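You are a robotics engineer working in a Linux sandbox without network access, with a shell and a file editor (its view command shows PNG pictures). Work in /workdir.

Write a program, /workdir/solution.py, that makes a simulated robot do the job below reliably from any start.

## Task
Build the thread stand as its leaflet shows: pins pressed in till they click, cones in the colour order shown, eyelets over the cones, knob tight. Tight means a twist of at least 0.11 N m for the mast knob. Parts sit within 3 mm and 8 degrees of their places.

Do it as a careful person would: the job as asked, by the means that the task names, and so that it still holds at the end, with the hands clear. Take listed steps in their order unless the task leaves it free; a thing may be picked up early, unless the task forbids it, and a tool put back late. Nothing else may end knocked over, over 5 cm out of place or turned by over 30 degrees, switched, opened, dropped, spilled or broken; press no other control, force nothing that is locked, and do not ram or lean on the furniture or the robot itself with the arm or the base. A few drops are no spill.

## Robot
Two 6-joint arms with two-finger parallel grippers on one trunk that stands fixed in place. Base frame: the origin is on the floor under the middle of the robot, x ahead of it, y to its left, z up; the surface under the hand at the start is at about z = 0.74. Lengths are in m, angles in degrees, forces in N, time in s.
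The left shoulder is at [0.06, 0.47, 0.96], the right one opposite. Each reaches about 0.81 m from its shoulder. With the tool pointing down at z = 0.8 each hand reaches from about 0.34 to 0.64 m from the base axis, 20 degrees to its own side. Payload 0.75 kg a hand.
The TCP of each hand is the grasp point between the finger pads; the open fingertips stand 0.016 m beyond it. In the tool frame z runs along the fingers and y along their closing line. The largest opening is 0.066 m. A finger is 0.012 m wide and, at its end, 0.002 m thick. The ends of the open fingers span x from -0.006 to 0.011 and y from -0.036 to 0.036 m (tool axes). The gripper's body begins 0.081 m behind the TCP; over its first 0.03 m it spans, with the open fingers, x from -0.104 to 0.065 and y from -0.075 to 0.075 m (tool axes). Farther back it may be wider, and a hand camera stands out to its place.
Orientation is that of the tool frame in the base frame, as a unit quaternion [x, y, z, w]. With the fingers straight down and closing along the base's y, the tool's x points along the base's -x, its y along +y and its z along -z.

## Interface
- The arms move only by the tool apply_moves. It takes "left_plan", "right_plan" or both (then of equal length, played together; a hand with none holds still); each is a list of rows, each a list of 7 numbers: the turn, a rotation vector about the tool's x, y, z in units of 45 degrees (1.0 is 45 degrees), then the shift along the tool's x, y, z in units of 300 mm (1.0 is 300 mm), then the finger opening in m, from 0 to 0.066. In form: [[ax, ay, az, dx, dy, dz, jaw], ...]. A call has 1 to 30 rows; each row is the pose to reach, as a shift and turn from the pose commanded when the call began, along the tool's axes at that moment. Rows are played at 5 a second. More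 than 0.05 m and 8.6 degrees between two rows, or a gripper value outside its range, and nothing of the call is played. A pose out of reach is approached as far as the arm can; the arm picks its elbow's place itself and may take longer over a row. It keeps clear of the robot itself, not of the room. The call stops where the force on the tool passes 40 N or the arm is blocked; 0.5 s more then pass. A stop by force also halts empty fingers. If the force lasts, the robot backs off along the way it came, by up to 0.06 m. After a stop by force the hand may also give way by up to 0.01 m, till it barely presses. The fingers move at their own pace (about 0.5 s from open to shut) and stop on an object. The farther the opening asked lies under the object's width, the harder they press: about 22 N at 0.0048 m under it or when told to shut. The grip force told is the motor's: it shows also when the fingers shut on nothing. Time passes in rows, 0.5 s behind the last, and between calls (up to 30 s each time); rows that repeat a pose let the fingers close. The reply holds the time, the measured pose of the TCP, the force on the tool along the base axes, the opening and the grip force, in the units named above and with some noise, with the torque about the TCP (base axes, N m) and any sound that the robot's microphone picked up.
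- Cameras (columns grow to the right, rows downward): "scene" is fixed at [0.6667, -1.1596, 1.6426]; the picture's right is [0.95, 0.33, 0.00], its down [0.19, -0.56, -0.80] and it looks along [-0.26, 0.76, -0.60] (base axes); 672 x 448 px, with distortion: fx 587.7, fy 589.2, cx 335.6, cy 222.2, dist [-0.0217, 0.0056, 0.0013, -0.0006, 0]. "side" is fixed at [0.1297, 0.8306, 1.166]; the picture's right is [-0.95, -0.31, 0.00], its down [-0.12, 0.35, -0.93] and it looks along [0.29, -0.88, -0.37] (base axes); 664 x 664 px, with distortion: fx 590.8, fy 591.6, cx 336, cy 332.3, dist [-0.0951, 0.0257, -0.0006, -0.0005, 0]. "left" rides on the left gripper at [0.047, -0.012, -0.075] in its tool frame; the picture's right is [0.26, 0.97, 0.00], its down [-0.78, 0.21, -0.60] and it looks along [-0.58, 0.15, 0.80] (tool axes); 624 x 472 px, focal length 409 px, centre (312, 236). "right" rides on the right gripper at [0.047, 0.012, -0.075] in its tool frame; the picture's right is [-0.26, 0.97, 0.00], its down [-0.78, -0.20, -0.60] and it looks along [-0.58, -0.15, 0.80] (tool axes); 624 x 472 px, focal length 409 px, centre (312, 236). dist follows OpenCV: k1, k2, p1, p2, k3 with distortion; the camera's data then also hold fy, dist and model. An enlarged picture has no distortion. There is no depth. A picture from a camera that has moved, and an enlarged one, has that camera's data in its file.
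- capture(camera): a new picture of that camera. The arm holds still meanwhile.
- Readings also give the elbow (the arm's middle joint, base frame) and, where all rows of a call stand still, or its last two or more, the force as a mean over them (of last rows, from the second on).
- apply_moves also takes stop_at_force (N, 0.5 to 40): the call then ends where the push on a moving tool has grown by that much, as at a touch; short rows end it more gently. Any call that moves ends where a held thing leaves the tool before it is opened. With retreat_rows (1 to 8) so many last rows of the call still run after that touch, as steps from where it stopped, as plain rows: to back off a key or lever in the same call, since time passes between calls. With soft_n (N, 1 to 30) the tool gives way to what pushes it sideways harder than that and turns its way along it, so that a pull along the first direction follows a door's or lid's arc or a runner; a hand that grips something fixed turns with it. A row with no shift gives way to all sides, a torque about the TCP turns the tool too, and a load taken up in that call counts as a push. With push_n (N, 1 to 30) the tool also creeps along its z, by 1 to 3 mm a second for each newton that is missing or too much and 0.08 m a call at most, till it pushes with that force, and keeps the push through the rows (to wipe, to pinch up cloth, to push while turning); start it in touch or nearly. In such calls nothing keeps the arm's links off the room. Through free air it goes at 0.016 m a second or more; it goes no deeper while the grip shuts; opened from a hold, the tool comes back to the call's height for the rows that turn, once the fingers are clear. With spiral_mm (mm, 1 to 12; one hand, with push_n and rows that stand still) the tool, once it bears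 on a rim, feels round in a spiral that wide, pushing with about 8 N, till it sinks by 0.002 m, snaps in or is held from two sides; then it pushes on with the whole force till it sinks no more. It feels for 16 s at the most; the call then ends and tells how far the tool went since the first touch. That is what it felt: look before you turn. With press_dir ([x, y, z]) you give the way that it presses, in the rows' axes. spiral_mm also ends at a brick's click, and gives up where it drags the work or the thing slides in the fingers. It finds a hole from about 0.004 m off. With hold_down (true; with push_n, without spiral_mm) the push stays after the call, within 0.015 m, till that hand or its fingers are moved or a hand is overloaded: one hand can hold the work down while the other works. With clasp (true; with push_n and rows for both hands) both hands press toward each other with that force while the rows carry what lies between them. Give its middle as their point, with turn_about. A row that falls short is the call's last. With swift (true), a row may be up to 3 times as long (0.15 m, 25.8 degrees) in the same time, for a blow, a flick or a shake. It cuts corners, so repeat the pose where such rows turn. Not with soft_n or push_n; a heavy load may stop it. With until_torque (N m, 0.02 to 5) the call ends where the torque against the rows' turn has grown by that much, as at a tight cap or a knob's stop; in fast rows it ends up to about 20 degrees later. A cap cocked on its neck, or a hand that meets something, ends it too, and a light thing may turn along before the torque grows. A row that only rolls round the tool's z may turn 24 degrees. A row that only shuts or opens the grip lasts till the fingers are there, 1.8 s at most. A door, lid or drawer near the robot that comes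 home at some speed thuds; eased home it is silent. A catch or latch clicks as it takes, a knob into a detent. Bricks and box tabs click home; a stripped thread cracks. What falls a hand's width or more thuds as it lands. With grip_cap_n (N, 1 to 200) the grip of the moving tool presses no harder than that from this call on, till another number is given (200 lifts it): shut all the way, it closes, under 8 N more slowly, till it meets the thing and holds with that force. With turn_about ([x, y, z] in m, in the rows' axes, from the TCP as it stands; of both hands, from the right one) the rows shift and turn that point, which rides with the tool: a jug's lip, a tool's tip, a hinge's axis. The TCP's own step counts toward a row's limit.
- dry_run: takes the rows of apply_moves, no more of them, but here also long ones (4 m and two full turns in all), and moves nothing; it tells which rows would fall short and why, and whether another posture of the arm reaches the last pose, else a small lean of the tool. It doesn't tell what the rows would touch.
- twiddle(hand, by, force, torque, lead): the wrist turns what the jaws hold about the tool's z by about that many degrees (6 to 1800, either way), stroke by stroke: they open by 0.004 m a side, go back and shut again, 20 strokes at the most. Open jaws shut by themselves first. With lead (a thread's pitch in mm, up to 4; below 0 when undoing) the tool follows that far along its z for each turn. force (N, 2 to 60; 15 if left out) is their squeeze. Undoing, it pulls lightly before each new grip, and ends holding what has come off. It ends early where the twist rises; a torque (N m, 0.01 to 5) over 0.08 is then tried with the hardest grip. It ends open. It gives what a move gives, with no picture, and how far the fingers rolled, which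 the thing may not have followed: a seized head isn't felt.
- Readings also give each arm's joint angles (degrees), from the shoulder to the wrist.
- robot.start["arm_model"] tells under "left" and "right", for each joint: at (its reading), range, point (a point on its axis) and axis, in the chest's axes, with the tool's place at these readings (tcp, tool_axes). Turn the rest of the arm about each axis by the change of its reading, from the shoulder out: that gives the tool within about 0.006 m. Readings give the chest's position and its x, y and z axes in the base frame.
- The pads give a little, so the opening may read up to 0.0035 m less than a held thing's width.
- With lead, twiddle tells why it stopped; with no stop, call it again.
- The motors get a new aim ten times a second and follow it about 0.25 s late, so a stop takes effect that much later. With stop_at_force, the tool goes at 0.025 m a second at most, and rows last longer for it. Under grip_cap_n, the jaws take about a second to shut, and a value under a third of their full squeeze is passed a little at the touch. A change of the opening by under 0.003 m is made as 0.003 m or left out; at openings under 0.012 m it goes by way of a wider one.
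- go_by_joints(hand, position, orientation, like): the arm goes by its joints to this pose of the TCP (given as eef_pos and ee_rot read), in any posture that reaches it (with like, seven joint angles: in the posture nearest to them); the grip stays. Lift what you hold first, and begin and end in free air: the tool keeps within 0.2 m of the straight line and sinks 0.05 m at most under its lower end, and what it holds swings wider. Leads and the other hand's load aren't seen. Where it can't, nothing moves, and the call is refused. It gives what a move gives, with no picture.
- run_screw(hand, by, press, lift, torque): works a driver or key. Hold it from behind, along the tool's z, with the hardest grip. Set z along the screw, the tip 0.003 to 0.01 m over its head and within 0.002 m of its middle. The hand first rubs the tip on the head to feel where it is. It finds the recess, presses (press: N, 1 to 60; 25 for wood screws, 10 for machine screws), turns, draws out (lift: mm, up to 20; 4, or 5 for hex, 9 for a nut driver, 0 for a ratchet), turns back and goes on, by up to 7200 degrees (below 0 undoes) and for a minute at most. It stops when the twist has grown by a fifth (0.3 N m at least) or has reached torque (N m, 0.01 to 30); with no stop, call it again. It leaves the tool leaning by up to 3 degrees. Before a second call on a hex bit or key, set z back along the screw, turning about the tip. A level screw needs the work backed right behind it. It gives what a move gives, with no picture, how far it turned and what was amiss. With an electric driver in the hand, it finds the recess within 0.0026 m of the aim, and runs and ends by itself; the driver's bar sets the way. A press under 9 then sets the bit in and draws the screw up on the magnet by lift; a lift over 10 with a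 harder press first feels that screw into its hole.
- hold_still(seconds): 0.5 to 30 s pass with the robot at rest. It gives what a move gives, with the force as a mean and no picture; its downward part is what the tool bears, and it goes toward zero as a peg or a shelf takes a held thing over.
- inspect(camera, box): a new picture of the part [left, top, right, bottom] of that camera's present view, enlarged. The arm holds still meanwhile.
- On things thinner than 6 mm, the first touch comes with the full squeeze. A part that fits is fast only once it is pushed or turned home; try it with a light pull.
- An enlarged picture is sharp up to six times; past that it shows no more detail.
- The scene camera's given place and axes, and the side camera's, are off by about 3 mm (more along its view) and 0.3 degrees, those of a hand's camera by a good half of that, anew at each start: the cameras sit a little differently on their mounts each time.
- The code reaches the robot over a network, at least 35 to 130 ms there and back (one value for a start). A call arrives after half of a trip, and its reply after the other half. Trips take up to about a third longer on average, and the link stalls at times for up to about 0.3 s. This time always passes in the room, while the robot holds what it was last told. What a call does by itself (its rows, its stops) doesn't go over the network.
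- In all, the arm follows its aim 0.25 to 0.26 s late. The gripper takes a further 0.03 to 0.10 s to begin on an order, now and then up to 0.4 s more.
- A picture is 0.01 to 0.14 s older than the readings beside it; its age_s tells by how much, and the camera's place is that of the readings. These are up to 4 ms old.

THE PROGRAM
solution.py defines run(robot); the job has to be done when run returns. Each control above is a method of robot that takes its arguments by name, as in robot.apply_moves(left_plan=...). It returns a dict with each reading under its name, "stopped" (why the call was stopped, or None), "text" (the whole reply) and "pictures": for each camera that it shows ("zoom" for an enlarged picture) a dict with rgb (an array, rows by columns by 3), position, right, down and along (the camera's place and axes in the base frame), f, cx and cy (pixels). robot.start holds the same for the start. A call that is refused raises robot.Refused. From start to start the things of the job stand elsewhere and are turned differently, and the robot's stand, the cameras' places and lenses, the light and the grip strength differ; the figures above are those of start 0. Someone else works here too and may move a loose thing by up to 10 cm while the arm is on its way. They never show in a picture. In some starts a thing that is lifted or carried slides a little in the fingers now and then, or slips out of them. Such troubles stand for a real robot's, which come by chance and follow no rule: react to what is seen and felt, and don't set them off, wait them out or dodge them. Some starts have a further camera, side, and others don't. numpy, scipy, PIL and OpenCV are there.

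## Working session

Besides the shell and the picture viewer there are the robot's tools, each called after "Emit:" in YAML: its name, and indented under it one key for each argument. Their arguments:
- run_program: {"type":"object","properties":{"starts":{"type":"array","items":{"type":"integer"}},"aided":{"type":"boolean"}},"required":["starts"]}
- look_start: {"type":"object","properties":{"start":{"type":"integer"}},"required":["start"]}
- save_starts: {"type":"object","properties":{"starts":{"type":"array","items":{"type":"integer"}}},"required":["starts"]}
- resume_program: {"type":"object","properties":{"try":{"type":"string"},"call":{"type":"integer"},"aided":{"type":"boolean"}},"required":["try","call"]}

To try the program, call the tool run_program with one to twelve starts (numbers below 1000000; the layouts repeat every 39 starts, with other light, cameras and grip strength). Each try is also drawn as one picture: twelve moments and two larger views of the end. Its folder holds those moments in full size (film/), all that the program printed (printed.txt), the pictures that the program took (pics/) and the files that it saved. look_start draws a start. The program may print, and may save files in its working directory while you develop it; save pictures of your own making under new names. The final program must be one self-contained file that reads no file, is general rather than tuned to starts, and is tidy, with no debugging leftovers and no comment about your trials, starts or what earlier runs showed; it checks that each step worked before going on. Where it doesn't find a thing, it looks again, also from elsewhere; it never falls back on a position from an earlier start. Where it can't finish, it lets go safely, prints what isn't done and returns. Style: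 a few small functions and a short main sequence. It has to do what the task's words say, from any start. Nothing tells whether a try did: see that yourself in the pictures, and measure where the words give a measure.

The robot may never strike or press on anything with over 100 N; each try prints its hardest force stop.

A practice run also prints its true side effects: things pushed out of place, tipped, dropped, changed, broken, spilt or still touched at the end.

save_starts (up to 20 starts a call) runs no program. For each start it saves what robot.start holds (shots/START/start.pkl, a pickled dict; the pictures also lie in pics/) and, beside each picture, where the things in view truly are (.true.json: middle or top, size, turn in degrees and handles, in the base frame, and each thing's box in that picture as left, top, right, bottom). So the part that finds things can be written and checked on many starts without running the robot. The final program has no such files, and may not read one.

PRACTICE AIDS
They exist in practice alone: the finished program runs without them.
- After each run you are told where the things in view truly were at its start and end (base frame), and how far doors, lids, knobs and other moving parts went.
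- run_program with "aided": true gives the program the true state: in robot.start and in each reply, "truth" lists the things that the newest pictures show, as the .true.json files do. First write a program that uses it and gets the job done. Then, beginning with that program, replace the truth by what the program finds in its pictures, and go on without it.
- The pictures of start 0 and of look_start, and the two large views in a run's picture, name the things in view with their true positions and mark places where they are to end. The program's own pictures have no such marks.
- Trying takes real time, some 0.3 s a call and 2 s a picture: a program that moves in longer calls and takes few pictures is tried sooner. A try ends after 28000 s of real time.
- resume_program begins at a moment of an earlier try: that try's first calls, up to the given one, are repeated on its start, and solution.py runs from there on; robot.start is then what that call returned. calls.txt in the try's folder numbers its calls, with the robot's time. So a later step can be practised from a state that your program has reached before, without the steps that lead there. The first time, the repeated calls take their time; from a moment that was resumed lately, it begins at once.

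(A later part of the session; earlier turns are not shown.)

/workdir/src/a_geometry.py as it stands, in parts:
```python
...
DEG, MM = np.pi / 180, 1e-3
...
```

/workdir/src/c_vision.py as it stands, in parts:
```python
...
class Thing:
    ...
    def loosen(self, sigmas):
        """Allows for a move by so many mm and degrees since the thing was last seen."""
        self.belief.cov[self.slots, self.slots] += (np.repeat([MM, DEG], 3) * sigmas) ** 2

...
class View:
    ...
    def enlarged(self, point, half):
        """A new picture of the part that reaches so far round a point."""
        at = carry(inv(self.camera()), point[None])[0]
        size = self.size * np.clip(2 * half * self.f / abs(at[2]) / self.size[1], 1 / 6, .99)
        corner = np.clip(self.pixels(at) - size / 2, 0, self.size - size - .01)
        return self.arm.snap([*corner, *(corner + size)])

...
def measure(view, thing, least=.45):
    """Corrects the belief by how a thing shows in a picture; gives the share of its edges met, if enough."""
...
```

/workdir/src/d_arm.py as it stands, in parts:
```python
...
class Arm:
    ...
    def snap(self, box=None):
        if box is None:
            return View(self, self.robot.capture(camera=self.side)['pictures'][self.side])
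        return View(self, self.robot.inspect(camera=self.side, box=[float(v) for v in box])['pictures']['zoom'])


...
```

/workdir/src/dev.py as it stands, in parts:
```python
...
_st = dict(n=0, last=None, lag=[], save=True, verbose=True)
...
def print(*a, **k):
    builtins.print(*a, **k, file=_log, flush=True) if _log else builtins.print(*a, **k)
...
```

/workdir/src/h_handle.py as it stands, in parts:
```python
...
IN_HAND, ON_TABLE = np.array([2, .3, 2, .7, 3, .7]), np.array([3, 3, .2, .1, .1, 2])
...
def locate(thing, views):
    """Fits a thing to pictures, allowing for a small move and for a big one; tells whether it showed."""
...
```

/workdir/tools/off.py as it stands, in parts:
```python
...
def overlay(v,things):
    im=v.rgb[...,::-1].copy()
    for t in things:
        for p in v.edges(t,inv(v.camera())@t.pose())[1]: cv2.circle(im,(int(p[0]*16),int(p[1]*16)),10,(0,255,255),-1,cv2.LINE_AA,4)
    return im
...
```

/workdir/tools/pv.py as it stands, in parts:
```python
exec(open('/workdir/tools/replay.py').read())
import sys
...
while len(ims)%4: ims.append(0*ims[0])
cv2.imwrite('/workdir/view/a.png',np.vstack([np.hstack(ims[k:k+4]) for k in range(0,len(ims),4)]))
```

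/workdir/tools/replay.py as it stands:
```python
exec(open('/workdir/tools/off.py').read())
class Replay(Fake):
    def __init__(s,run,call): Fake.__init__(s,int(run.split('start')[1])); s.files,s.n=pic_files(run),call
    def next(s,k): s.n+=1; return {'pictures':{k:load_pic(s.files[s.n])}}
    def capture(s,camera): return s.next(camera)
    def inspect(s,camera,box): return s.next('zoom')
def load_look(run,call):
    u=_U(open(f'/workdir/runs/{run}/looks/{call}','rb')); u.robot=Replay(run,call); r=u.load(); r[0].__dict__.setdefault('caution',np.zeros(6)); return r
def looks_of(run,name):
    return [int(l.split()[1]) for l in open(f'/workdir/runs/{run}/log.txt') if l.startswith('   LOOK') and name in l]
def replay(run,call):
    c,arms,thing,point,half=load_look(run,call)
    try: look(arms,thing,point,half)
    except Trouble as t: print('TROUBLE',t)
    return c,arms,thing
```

```bash
cd /workdir; f(){ awk "/LOOK $2 /{on=1} /LOOK $3 /{on=0} on" runs/$1/log.txt | grep -v "not in view" | grep -E "STEP|PLAN|LOOK|where|watch| mast share| bar share|locate (guide|mast|base)|lower" | sed -E 's/ +/ /g; s/\[ /[/g; s/ sd \[[^]]*\]//; s/ M \[[^]]*\]//' | cut -c1-130; }; grep "LOOK.*knob" runs/054_start72/log.txt | head -12 | tr '\n' ' '; f 054_start72 833 866 | head -60;  grep "LOOK.*knob" runs/055_start90/log.txt | head -8| tr '\n' ' '; f 055_start90 1030 1070 | head -50
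```

```text
   LOOK 783 knob    LOOK 792 knob    LOOK 803 knob    LOOK 808 knob    LOOK 819 knob    LOOK 824 knob    LOOK 833 knob    LOOK 838 knob    LOOK 846 knob    LOOK 851 knob    LOOK 860 knob    LOOK 865 knob  LOOK 833 knob
 fit 2322 l mast share 0.47 n 30 w 2.8 d [0. 0.1 0.2] [0.1 0.6 -0.1] 
 fit 2323 r mast share 0.54 n 39 w 2.9 d [0.2 -1. 1.8] [0.3 -0. 0.1] 
 fit 2324 l mast share 0.36 n 32 w 1.7 d [0.1 0.2 0.3] [-0. 0.1 0.5] FAIL
 fit 2325 r mast share 0.49 n 38 w 1.1 d [-0.5 -0.4 1.9] [-0. -0. 0.4] 
 fit 2326 l guide bar share 0.69 n 141 w 3.0 d [0.7 0.4 -0.1] [-0.4 0.1 -0.3] 
 fit 2327 r guide bar share 0.68 n 218 w 3.1 d [-0. 0.2 0.8] [-0.1 -0.1 0.2] 
 fit 2328 l guide bar share 0.23 n 120 w 0.7 d [-0.1 0. 0. ] [-0. -0.1 -0. ] FAIL
 fit 2329 r guide bar share 0.55 n 221 w 1.8 d [-0. 0.2 -0. ] [-0.1 0.1 0.1] 
 where knob [-2. 2.9 6.8] lean [-0.6 -1.2] yaw 47.2 own [-1.2 -0.8 -2.6 -1.4 0.1 1.7]
 LOOK 838 knob
 fit 2354 l mast share 0.36 n 56 w 4.4 d [0.2 6.2 10.8] [-0. 0.7 -0.1] FAIL
 fit 2355 r mast share 0.34 n 19 w 2.5 d [-0. 0.4 -1. ] [-0.4 -0.3 0.1] FAIL
 fit 2356 l mast share 0.31 n 54 w 3.5 d [0.2 6. 10.6] [-0. 0.5 0.2] FAIL
 fit 2357 r mast share 0.28 n 39 w 4.2 d [-0.6 0.2 0.1] [-0.3 -0.7 -1. ] FAIL
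 fit 2358 l guide bar share 0.42 n 204 w 2.6 d [-0.3 -0.2 -0.1] [0.5 -0.5 -3.2] 
 fit 2359 r guide bar share 0.15 n 197 w 2.1 d [0.3 0.2 0.8] [0.1 0. -0. ] FAIL
 fit 2360 l guide bar share 0.42 n 155 w 1.0 d [-0.1 -0.2 -0. ] [0. -0.2 0.1] 
 fit 2361 r guide bar share 0.16 n 193 w 3.4 d [0.6 0.1 1.3] [0.1 -0. -0.1] FAIL
 where knob [1. 2.9 19.1] lean [-0.6 0.6] yaw 49.1 own [-2. -0.5 -1. -0.6 0.2 0.7]
1461.0 r lower 6.1 p [551.7 22.2 987.4] err [-0.1 2.1 6.1] [0.8 -0.5 0.3] F [5.8 7.1 4.5] gap 0.0232 15.9 
1462.0 r lower 5.9 p [552.2 22.1 987.2] err [0.3 2. 5.9] [0.9 -0.6 0.1] F [2.6 2.7 7.3] gap 0.0232 16.0 
1463.0 r lower 5.8 p [552.4 22.2 987.1] err [0.5 2.1 5.8] [1. -0.6 -0. ] F [4.2 4.9 10.9] gap 0.0232 15.8 
 LOOK 846 knob
 fit 2386 l mast share 0.56 n 31 w 3.4 d [-0. 0. 0.] [-0.1 -0.7 -0.5] 
 fit 2387 r mast share 0.33 n 27 w 1.5 d [0.5 0.9 -3. ] [-0.2 -0. 0. ] FAIL
 fit 2388 l mast share 0.45 n 31 w 0.7 d [-0. -0. 0.] [0.1 -0. 0.2] 
 fit 2389 r mast share 0.45 n 20 w 2.8 d [0.3 1.4 -3.3] [-0.3 -0. 0.3] 
 fit 2390 l guide bar share 0.47 n 158 w 1.6 d [0.4 -0.2 0.1] [-0.1 -0. 0.1] 
 fit 2391 r guide bar share 0.20 n 213 w 1.4 d [0.2 -0.3 -0.2] [-0. -0.1 -0.1] FAIL
 fit 2392 l guide bar share 0.46 n 109 w 0.7 d [-0. 0. 0.] [-0.1 -0.1 -0. ] 
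 fit 2393 r guide bar share 0.16 n 199 w 1.1 d [0.1 0.1 0.5] [0.1 -0.1 -0. ] FAIL
 where knob [2.3 -0.6 6.9] lean [0.4 -0.7] yaw 48.9 own [-0.8 -0.3 -2.8 -1. 0.8 0. ]
 LOOK 851 knob
 fit 2418 l mast share 0.56 n 60 w 2.4 d [0.1 5.4 9.5] [0. -0.2 0.3] 
 fit 2419 r mast share 0.47 n 17 w 4.7 d [0.1 1.1 -2.4] [-0.7 -0. -0.2] 
 fit 2420 l mast share 0.45 n 45 w 0.8 d [0.1 1.3 2.4] [0. -0. 0.4] 
 fit 2421 r mast share 0.38 n 17 w 0.7 d [0.6 0.6 -2.5] [-0. -0. 0.] FAIL
 fit 2422 l guide bar share 0.43 n 197 w 3.4 d [-0.1 -0.8 0.3] [0.8 0.2 0.3] 
 fit 2423 r guide bar share 0.19 n 187 w 2.8 d [0.3 0.4 1. ] [0.2 0. -0.1] FAIL
 fit 2424 l guide bar share 0.39 n 160 w 2.1 d [0.1 -0.4 0.2] [0.2 0. -0.2] FAIL
 fit 2425 r guide bar share 0.11 n 165 w 0.7 d [-0. 0.2 0.2] [0. -0. 0.] FAIL
 where knob [5.8 2. 15.2] lean [-3.7 -5.3] yaw 47.7 own [-2.4 -0.2 2.9 -1. -5.4 0. ]
1475.5 r lower 2.8 p [547.7 23.3 987.5] err [0.8 1.5 2.8] [0.4 -0.5 0.2] F [5.1 4.4 4.2] gap 0.0232 15.7 
1476.3 r lower 3.1 p [546.4 21.5 987.7] err [-0.4 -0.3 3.1] [-0.1 -0.1 0. ] F [0.6 0.7 0.6] gap 0.0232 16.3 
1477.1 r lower 2.8 p [547.1 21.9 987.4] err [0.2 0.1 2.8] [0.1 -0.2 -0.1] F [-2.7 -2.1 4.4] gap 0.0232 16.0 
1477.9 r lower 2.7 p [547.9 23.1 987.4] err [1. 1.3 2.7] [0.5 -0.5 -0.1] F [0.4 2.2 6.6] gap 0.0232 15.4 
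 LOOK 860 knob
 fit 2450 l mast share 0.57 n 28 w 2.2 d [0.1 0.9 1.5] [-0. 0.4 -0.4] 
 fit 2451 r mast share 0.28 n 55 w 3.7 d [-1.4 0.5 1.8] [-0.4 -0. -0.7] FAIL
 fit 2452 l mast share 0.42 n 28 w 0.5 d [0. 0.7 1.4] [-0. -0. 0.2] 
 fit 2453 r mast share 0.14 n 57 w 3.7 d [-2.1 -0.4 5.9] [-0.4 -0. -0.1] FAIL
 fit 2454 l guide bar share 0.46 n 164 w 1.4 d [0.3 -0.4 0.1] [0.1 0.1 -0.3] 
 fit 2455 r guide bar share 0.22 n 195 w 2.4 d [0.4 -1. -1. ] [-0.2 -0.2 -0.1] FAIL
 fit 2456 l guide bar share 0.38 n 129 w 0.8 d [0.1 -0.2 0. ] [0.1 -0.1 0. ] FAIL
 fit 2457 r guide bar share 0.16 n 181 w 2.3 d [-0.4 -0.4 -1.3] [-0. 0.1 -0. ] FAIL
 where knob [-4.3 -2.3 7. ] lean [3. 3.3] yaw 48.6 own [-1.1 -0.3 -2.8 -1.7 0. -0. ]
 LOOK 865 knob
 fit 2466 l mast share 0.58 n 19 w 0.5 d [-0. 0.1 0.1] [0. -0.1 -0. ] 
 fit 2467 r mast share 0.61 n 42 w 1.0 d [0.1 -0.2 0.8] [0.1 -0. 0.4] 
   LOOK 56 knob    LOOK 66 knob    LOOK 72 knob    LOOK 1031 knob    LOOK 1040 knob    LOOK 1051 knob    LOOK 1056 knob    LOOK 1067 knob 
```

```bash
cd /workdir; cat > /tmp/o.py <<'EOF'
exec(open('/workdir/tools/replay.py').read())
_st.update(save=False,verbose=False,locate=True)
run,call='055_start94',296
c,arms,thing,point,half=load_look(run,call)
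views=[arm.snap() for arm in arms[::-1]]; views+=[v.enlarged(point,half) for v in views]
x,cov=c.belief.x.copy(),c.belief.cov.copy(); ims=[]
def row(tag):
    print(tag,(c.belief.x[thing.slots]/np.repeat([MM,DEG],3)).round(1))
    ims.append(np.hstack([cv2.convertScaleAbs((overlay(v,[thing]+c.pins)/255.)**.6*255) for v in views[2:]]))
locate(c.base,views)
for p in c.pins:
    for v in views: measure(v,p,.4)
row('prior'); x,cov=c.belief.x.copy(),c.belief.cov.copy()
for order in (1,-1):
    c.belief.x,c.belief.cov=x.copy(),cov.copy()
    for move in (IN_HAND,.3*IN_HAND):
        thing.loosen(move); sh=[measure(v,thing,.4) for v in views[::order]][::order]
    print(np.round(sh,2)); row(order)
cv2.imwrite('/workdir/view/a.png',np.vstack(ims))
EOF
OMP_NUM_THREADS=1 python /tmp/o.py
```

```text
   locate base [0.72 0.56 0.75 0.42] own [ 2.7 23.6 -0.2  0.  -0.  -1.1]
   locate base [0.72 0.59 0.76 0.41] own [ 2.4 23.6 -0.2  0.  -0.  -1.1]
   locate base [0.72 0.59 0.74 0.41] own [ 2.4 23.6 -0.2  0.  -0.  -1.1]
prior [0. 0. 0. 0. 0. 0.]
[0.68 0.   0.57 0.  ]
1 [-3.9  0.6 -0.1 -0.2 -1.6  0.6]
[0.71 0.62 0.78 0.68]
-1 [ 0.3 -0.  -0.5 -0.7  0.2 -0.3]
```

View /workdir/view/a.png

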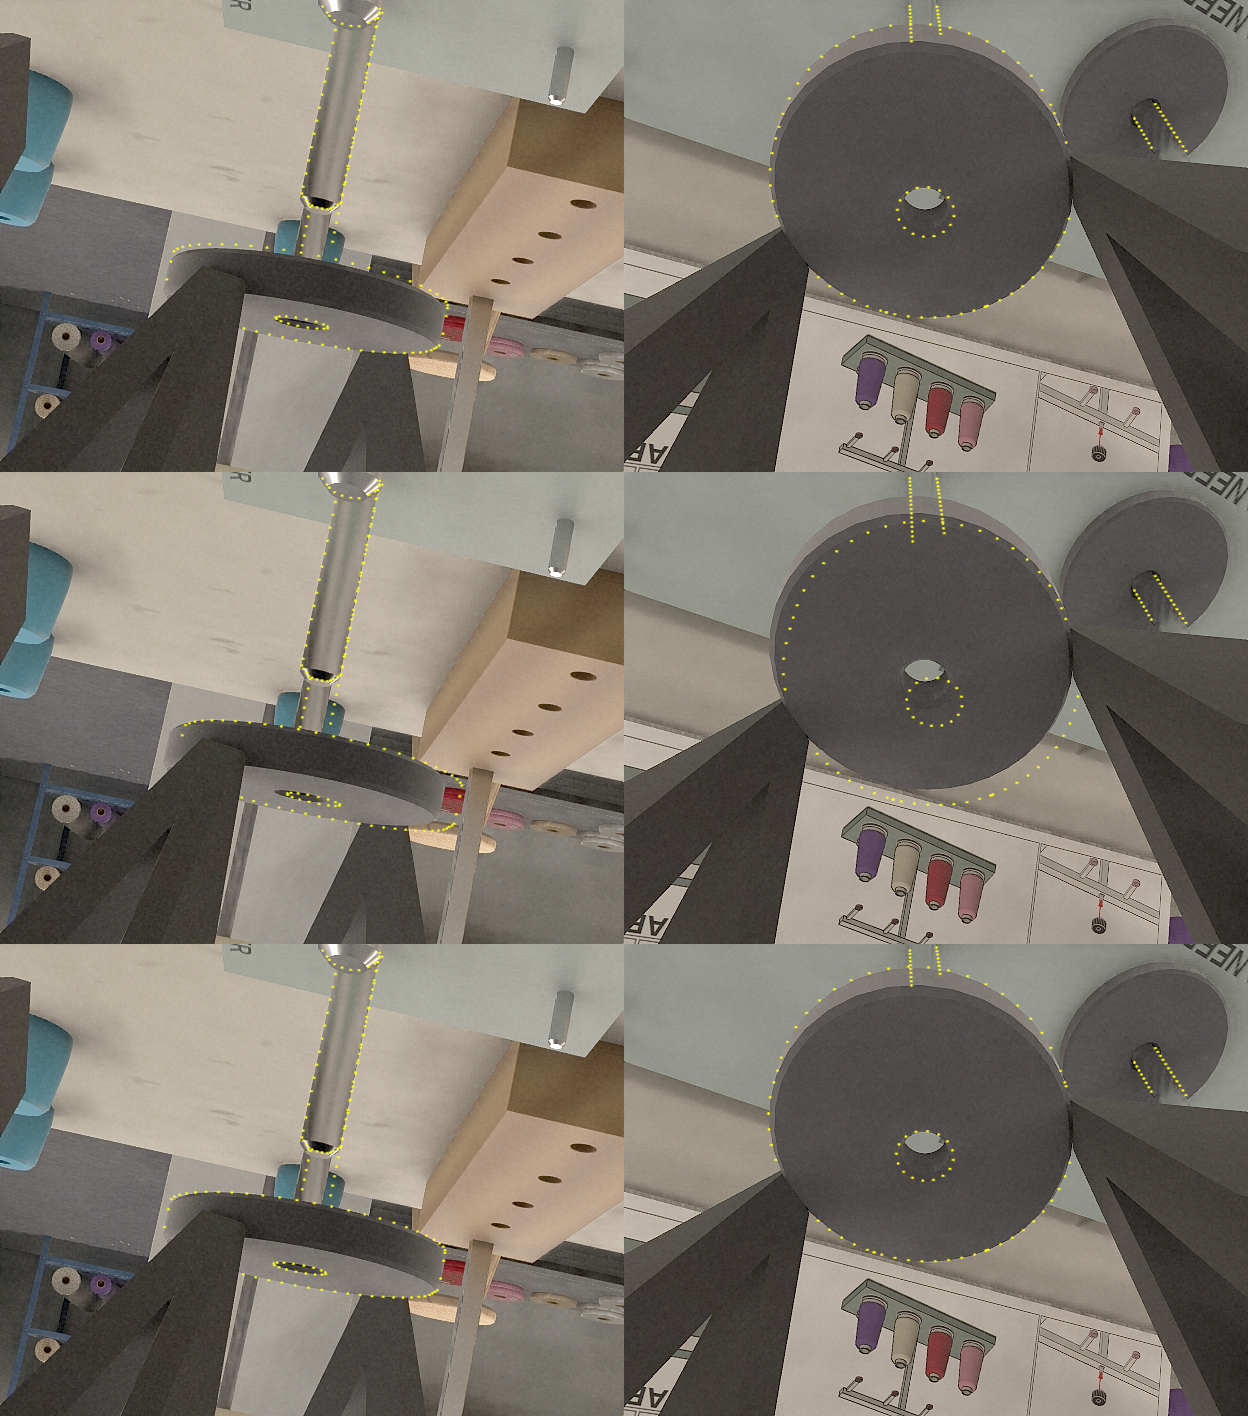

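```bash
cd /workdir && wc -l src/*.py && cat src/h_handle.py
```

```text
  164 src/a_geometry.py
  149 src/b_shapes.py
  314 src/c_vision.py
  168 src/d_arm.py
   61 src/dev.py
   99 src/e_plan.py
  177 src/f_cell.py
  167 src/g_grasp.py
  348 src/h_handle.py
  137 src/i_job.py
 1784 total


# ---------------------------------------------------------------- handling

IN_HAND, ON_TABLE = np.array([2, .3, 2, .7, 3, .7]), np.array([3, 3, .2, .1, .1, 2])
DRAGGED = np.array([1, 1, 0, 0, 0, .4])
WOBBLE = {MAST: (0, 0, 0, .2, .2, 1), BAR: (.2, .2, .1, .3, .3, 1.5)}


def moves(thing):
    """A small and a big move that a thing may have made unseen, in mm and degrees."""
    if thing.parent in thing.cell.arms:
        return IN_HAND, np.array([7, .5, 7, 1, 10, 1])
    if thing.shape in (BASE, RACK):
        return .5 * DRAGGED, 8 * DRAGGED
    return .4 * ON_TABLE, np.array([3, 3, 5, 2, 2, 6]) if thing.seat and thing.seat.depth else 3 * ON_TABLE


def locate(thing, views):
    """Fits a thing to pictures, allowing for a small move and for a big one; tells whether it showed."""
    belief, outcomes, (small, big) = thing.belief, [], moves(thing)
    x, cov, weights = belief.x, belief.cov, np.sqrt([view.count(thing) + 1e-9 for view in views])
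    for sigmas, order in [(small, 1), (big, 1), (big, -1)]:
        belief.x, belief.cov = x.copy(), cov.copy()
        for move in (sigmas, .3 * small):
            thing.loosen(move)
            shares = [measure(view, thing, .4) for view in views[::order]]
        share = np.average(shares[::order], weights=weights)
        outcomes.append((share - .12 * (sigmas is big), belief.x, belief.cov))
        LOCATE(thing, shares[::order], share)  # dev
        if share > .7:
            break
    merit, belief.x, belief.cov = max(outcomes, key=lambda outcome: outcome[0])
    return merit > .2


def look(arms, thing, point, half):
    """Measures a thing and all that lies round a point, in whole and in enlarged pictures."""
    LOOK(arms, thing, point, half)  # dev
    cell, views = thing.cell, [arm.snap() for arm in arms[::-1]]
    views += [view.enlarged(point, half) for view in views]
    for other in cell.parts:
        if other is thing or other.parent in cell.arms or other.distance(point) > half + .06:
            continue
        if other.shape not in (BASE, RACK):
            other.loosen(np.multiply(WOBBLE.get(other.shape, 0), other.placed))
            for view in views:
                measure(view, other, .4)
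        elif not locate(other, views) and sum(view.count(other) for view in views) > 200:
            raise Trouble(f'the {other.name} has moved')
    if not locate(thing, views):
        raise Trouble(f'the {thing.name} is not where it was thought to be')


def watch(arm, thing, point, across):
    """Brings a free arm to where its camera sees a point across the line of sight that an arm's camera has now."""
    cell, other, count, arm.jaw = arm.cell, arm.other, 1200, OPEN
    turn, tilt, distance, right, down = cell.random.uniform((-1, -.2, .15, -.14, -.4), (1, 1.1, .36, .14, .15), (count, 5)).T
    tools = pointing(0 * Z, heading(point - arm.shoulder) + turn, tilt)
    cameras, rays = tools @ arm.mount(), unit(np.c_[right, down, np.ones(count)])
    tools = shift(point - carry(cameras, (rays * distance[:, None])[:, None])[:, 0]) @ tools
    q = solve(arm.root(), tools)
    eyes = (tools @ arm.mount())[:, :3, 3]
    fine = reachable(q) & (unit(eyes - point)[:, 2] > (.35 if thing.shape is BAR else -1))
    fine[fine] = clearance(arm, q[fine]) > .04
    eyes, hand = eyes[fine], body(other, other.joints(), other.gap, loaded=False)
    marks = point + np.concatenate([around(5) * .008 + Z * z for z in (.001, .012, .024)])
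    crossed = unit(point - (across.pose() @ across.mount())[:3, 3])
    merits = [in_sight(cell, eye, marks, hand, [thing]).mean() ** 3 * (.15 + norm(np.cross(crossed, unit(point - eye))) ** 2)
              * (1 - .5 * unit(point - eye)[2] ** 2) / (.2 + norm(point - eye)) for eye in eyes]
    for k in np.argsort(merits)[:-4:-1]:
        with suppress(Trouble):
            go(arm, tools[fine][k])
            WATCH(arm, merits[k], eyes[k] - point)  # dev
            return True
    return False


def lower(arm, tool, slack):
    """Lowers the tool step by step till it's near a pose; gives how far above that it stops."""
    stalls, height = 0, (arm.pose() - tool)[2, 3]
    while stalls < 3 and height > slack:
        arm.slide(shift(max(height - .012, 0) * Z) @ tool, .1, push=-2.5 * stalls * Z, free=False)
        before, height = height, (arm.pose() - tool)[2, 3]
        stalls = stalls + 1 if height > before - 2 * MM else 0
        SHOW(arm, f'lower {height / MM:.1f}', tool)  # dev
    return height


def ease_out(arm, tool):
    """Draws a thing up step by step, with a wriggle where it sticks; tells whether the tool gets to a pose."""
    stalls, depth = 0, (tool - arm.pose())[2, 3]
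    while stalls < 4 and depth > 4 * MM:
        offsets = np.r_[stalls * MM * around(8), [0 * Z]] - max(depth - (.003 if stalls else .01), 0) * Z
        arm.follow((solve(arm.root(), shift(offsets) @ tool), .04 if stalls else .1), push=2 * stalls * Z, free=False)
        before, depth = depth, (tool - arm.pose())[2, 3]
        stalls = stalls + 1 if depth > before - 2 * MM else 0
        SHOW(arm, f'ease {depth / MM:.1f}', tool)  # dev
    return depth <= 4 * MM


def draw_out(arm, thing, hold):
    """Lifts a gripped thing free; puts it back if the rack or the base that it stood in comes along."""
    start, support, stood, free = arm.pose(), thing.parent, thing.local(), shift(lift(thing) * Z) @ arm.pose()
    wedges = thing.shape in RODS and thing.seat and thing.seat.depth
    thing.suppose(start @ inv(hold), IN_HAND, arm)
    arm.took_at, arm.mishaps = start, 0
    lifted = ease_out(arm, free) if wedges else arm.slide(free, .35, free=False)
    if not lifted or wedges and (view := arm.snap()).count(support) > 60 and not locate(support, [view]):
        if lower(arm, start, 2 * MM) < 4 * MM:
            thing.suppose(support.pose() @ stood if support else start @ inv(hold), 1, support)
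        raise Trouble(f'the {thing.name} does not come free')
    thing.seat = None


def pick(arm, thing, grip):
    ways = HANDLING[thing.shape]
    hold = ways.turns[rate(arm, thing, thing.pose(), lift(thing), ways.grips[[grip]]).argmin()] @ ways.grips[grip]
    arm.jaw = opening(thing, .016)
    go(arm, thing.pose() @ hold @ shift(-.05 * Z))
    thing.loosen(ON_TABLE * (thing.pose()[2, 3] < TABLE + .003))
    look([arm], thing, (thing.pose() @ hold)[:3, 3], .03 + ways.width / 2)
    tool = thing.pose() @ hold
    arm.settle(shift(.012 * Z) @ tool, (1.5 * MM, 5 * MM), legs=[(arm.line(shift(.017 * Z) @ tool), .5)])
    if lower(arm, shift(-.5 * MM * Z) @ tool, 1.5 * MM) > 4.5 * MM:
        raise Trouble(f'the fingers do not get round the {thing.name}')
    SEE(thing.cell, 'before grip', tool[:3, 3])  # dev
    shut = arm.grip(0, grip_cap_n=ways.force)
    SHOW(arm, 'gripped')  # dev
    if not (shut and .7 * ways.width - MM < arm.gap < 1.1 * ways.width + 2 * MM):
        raise Trouble(f'the {thing.name} was missed')
    draw_out(arm, thing, ways.grips[grip])


def sight(arms, thing, seat, height):
    """Measures a held thing against its seat, from a second side if its own hand can't see it there; gives its offset."""
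    point, half = seat.pose(height)[:3, 3], .018 + HANDLING[thing.shape].width / 2
    look(arms, thing, point, half)
    if seat.lean and arms[1:] and watch(arms[1], thing, point, arms[1]):
        WHERE(thing, seat)  # dev
        view = arms[1].snap()
        for view, part in product([view, view.enlarged(point, half)], [seat.parent, thing]):
            measure(view, part, .4)
    WHERE(thing, seat)  # dev
    return (thing.pose() - seat.pose())[:3, 3]


def enter(arms, thing, seat, tool):
    """Sets a held thing just over its seat and lowers it, and again, a little aside, where it rests on a rim."""
    arm, height, foot, way = arms[0], max(seat.depth, seat.drop), thing.local()[:3, 3], seat.way
    for attempt in range(12):
        sight(arms, thing, seat, height + .006)
        hover, nudge = tool(height + .015, way[0][1]), shift(arm.cell.random.normal(0, .15 * MM * attempt, 3) * (X + Y))
        if (np.abs(hover - arm.pose())[:3] > [.45, .45, .45, .04]).any():
            raise Trouble(f'the {thing.name} has turned in the fingers')
        if (np.abs(hover - arm.pose())[:3] > [.08, .08, .08, .012]).any():
            arm.settle(hover, (4 * MM, 6 * MM), foot)
            continue
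        path = [nudge @ tool(height + rise * MM, lean, offset) for rise, lean, offset in way]
        arm.settle(path[0], (seat.play, 3.5 * MM), foot)
        if path[1:]:
            arm.follow((np.concatenate([arm.line(end, start) for start, end in pairwise(path)]), .06), free=False)
        SEE(thing.cell, 'over mouth', seat.pose(height)[:3, 3])  # dev
        if lower(arm, nudge @ tool(max(height - 8 * MM, seat.drop)), 2 * MM) < 6 * MM and not seat.depth:
            return
        offset = sight(arms, thing, seat, height)
        centred = norm(offset[:2]) < seat.play + 1.2 * MM + .2 * np.clip(seat.depth - offset[2], 0, .012)
        if seat.depth and centred and offset[2] < max(height - 3.5 * MM, seat.drop + 3 * MM):
            height, way = seat.drop + lower(arm, tool(seat.drop), 2 * MM), STRAIGHT
            if height < max(seat.drop + 4 * MM, seat.depth - .022):
                return
            if height > seat.depth - 3.5 * MM:
                height, way = seat.depth, seat.way
        arm.slide(tool(height + .012, way[0][1]), .3)
    raise Trouble(f'the {thing.name} does not go in')


def press(arm, thing, tool):
    """Presses down harder and harder until the thing clicks, and once more. One that fell may be upside down."""
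    for force in range(8, 40, 4):
        clicked = arm.clicked
        if not arm.slide(shift(min((arm.pose() - tool)[2, 3], 0) * Z) @ tool, .08, push=-force * Z, free=False) or clicked:
            break
        SHOW(arm, f'press {force}', tool)  # dev
    arm.slide(shift(2 * MM * Z) @ arm.pose(), .08, free=False)
    if not arm.clicked:
        if thing.ends_unknown:
            thing.origin = thing.origin @ thing.shape.end_for_end
        raise Trouble(f'the {thing.name} did not click')


def put(arm, thing, seat):
    def tool(height, lean=0, offset=0):
        return seat.approach(arm, height, lean, offset) @ turn @ inv(thing.local())

    ways = HANDLING[thing.shape]
    turn = ways.turns[rate_seat(arm, thing, seat, inv(thing.local())[None]).argmin()]
    go(arm, tool(seat.depth + .015, seat.lean))
    arms = [arm, arm.other] if seat.depth and watch(arm.other, thing, seat.pose(seat.depth)[:3, 3], arm) else [arm]
    thing.seat, arm.clicked = seat, False
    enter(arms, thing, seat, tool)
    if seat.clicks:
        press(arm, thing, tool(0))
    SEE(thing.cell, 'lowered', seat.pose()[:3, 3])  # dev
    thing.suppose(seat.pose(), (1, 1, 1.5, .5, .5, 1) if seat.depth else ON_TABLE, seat.parent)
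    arm.grip(max(opening(thing, .006), arm.gap + .006))
    arm.slide(arm.pose() @ shift(-.05 * Z), .5)
    look(arms, thing, thing.point(np.minimum(1.4 * thing.shape.middle, 70) * Z), .018 + ways.width / 2)
    WHERE(thing, seat)  # dev


def take_stock(arm, variety=0):
    """Looks over an arm's half of the table, and follows the base and the rack if they have moved; gives the pictures."""
    views = look_round(arm, variety)
    for block in (arm.cell.base, arm.cell.rack):
        showing = sorted(views, key=lambda view: -view.count(block))[:4]
        if sum(view.count(block) for view in showing) > 200 and not locate(block, showing):
            seek_block(block, views, block.pose(), .15)
    return views


def close_ups(thing, pose, views):
    """Enlarged pictures of where a lost thing may be, from the places that showed it best."""
    thing.suppose(pose, 0)
    best, enlarged = sorted(views, key=lambda view: -view.count(thing))[:4], []
    for view in sorted(best, key=lambda view: view.arm.side):
        with suppress(Trouble):
            park(view.arm.other)
            go(view.arm, view.arm.pose(reading=view.q))
            enlarged.append(view.arm.snap().enlarged(thing.point(thing.shape.middle), .6 * thing.shape.span + .015))
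    park_both(view.arm)
    thing.suppose(shift(-Z), 0)
    return enlarged


def candidates(thing, views, middle, reach):
    """Poses, likeliest first, of a thing that may have fallen: upright or tipped, on the table, the base or the rack."""
    cell, shape, found = thing.cell, thing.shape, []
    for tilt, ground in product(HANDLING[shape].tilts, (TABLETOP, BASE, RACK)):
        scored = zip(*sightings(cell, views, shape, middle, reach, tilt, ground))
        found += [(score, pose) for score, pose in scored if cell.room(carry(pose, shape.middle[None] * MM), thing) > 0][:3]
    poses = [pose for _, pose in sorted(found, key=lambda sighting: -sighting[0])]
    if shape is PIN:
        return [pose @ shape.end_for_end if pose[0, 2] > 0 else pose for pose in poses]
    return poses + [pose @ shape.end_for_end for pose in poses if shape is MAST]


def spot(thing, views, middle, reach):
    """Finds a thing that lies flat or askew near a point; takes a closer look where the pictures leave a doubt."""
    def confirmed(views, poses):
        return any(identify(thing, views, poses, (slack, slack, *sigmas, 8), .55) for sigmas in [(.3, .2, .2), (6, 8, 8)])

    shape, poses = thing.shape, candidates(thing, views, middle, reach)
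    slack = 4 + 70 * shape.span * (not shape.round)
    if shape not in RODS and confirmed(views, poses):
        return True
    for _ in range(2):
        offsets = [norm(carry(pose - poses[0], shape.middle[None] * MM)) for pose in poses]
        near, poses = ([pose for pose, offset in zip(poses, offsets) if (offset < .045) == side] for side in (True, False))
        if near and (enlarged := close_ups(thing, near[0], views)) and confirmed(enlarged, near):
            return True
    return False


def raise_onto_ground(thing):
    """Lifts the pose of a thing that seems sunk into what it lies on."""
    for _ in range(8):
        points = carry(thing.pose(), thing.shape.edges[::5, 0])
        if min(thing.cell.base.distance(points).min(), thing.cell.rack.distance(points).min(), points[:, 2].min() - TABLE) < 0:
            thing.origin = shift(.5 * MM * Z) @ thing.origin


def find_again(thing, seat):
    """Looks from above for a thing that is not where it was thought to be: at its seat, then ever farther off."""
    cell, last, views = thing.cell, thing.point(), []
    thing.suppose(shift(-Z), 0)
    for variety, reach in [(0, .2), (1, .4), (1, .9)]:
        for arm in sorted(cell.arms, key=lambda arm: norm(arm.shoulder - last)):
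            views += take_stock(arm, variety)
            mated = [seat.pose(height) for height in np.arange(0, seat.depth, .012)]
            thing.seat = seat if adopt(thing, views, mated, (1, 1, 4, 2, 2, 1), .45, seat.parent) else None
            if thing.seat:
                return
            if spot(thing, views, last, reach):
                thing.ends_unknown |= thing.shape is PIN and thing.pose()[2, 2] < .7
                return raise_onto_ground(thing)
    raise Trouble(f'the {thing.name} is lost')


def get_clear(arm, thing):
    """Takes a hand straight out of a seat with what it holds, or back from what it has lost, and then up."""
    with suppress(Trouble):
        if arm.held and thing.seat and ease_out(arm, shift(lift(thing) * Z) @ arm.pose()):
            thing.seat = None
    if not arm.held:
        arm.grip(max(opening(thing, .016), arm.gap))
        arm.slide(arm.pose() @ shift(-.03 * Z), .5)
    for height in (.1, .05):
        with suppress(Trouble):
            return go(arm, shift(height * Z) @ arm.pose())


def put_back(arm, thing):
    """Sets a thing that sits badly in the fingers down where it was taken."""
    with suppress(Trouble):
        go(arm, shift(.1 * Z) @ arm.took_at)
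        lower(arm, arm.took_at, 2 * MM)
        thing.suppose(thing.pose(), 0)
    thing.seat = None
    get_clear(arm, thing)


def recover(arm, thing, seat):
    """Gets clear after a mishap, and finds out where things are now."""
    get_clear(arm, thing)
    arm.mishaps += 1
    if arm.held and (arm.mishaps > 1 and thing.shape not in RODS or not toward([thing], seat)):
        put_back(arm, thing)
    if arm.held:
        thing.loosen(moves(thing)[1])
        take_stock(arm.other)
    else:
        park_both(arm)
        find_again(thing, thing.seat or seat)


def install(things, goal):
    """Brings one of these like things to a seat, by way of a relay if need be, and tries again after a mishap."""
    things = [thing for thing in things if not thing.placed]
    for _ in range(10):
        _, thing, arm, grip, seat = plan(things, goal)
        PLAN(_, thing, arm, grip, seat, goal)  # dev
        try:
            if thing.parent is not arm:
                pick(arm, thing, grip)
            put(arm, thing, seat)
            park_both(arm.other)
        except Trouble as trouble:
            print(f'Trying again: {trouble}.')
            MISHAP(arm, thing)  # dev
            recover(arm, thing, seat)
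        if thing.seat is goal and (thing.pose() - goal.pose())[2, 3] < 3 * MM and (arm.clicked or not goal.clicks):
            if goal.depth:
                thing.placed = True
                thing.suppose(goal.pose(), (goal.play / MM / 4, goal.play / MM / 4, .1, .3, .3, 1), goal.parent)
            return
        things = [thing] if thing in things else things
    raise Trouble(f'the {things[0].name} is not in its place')
```

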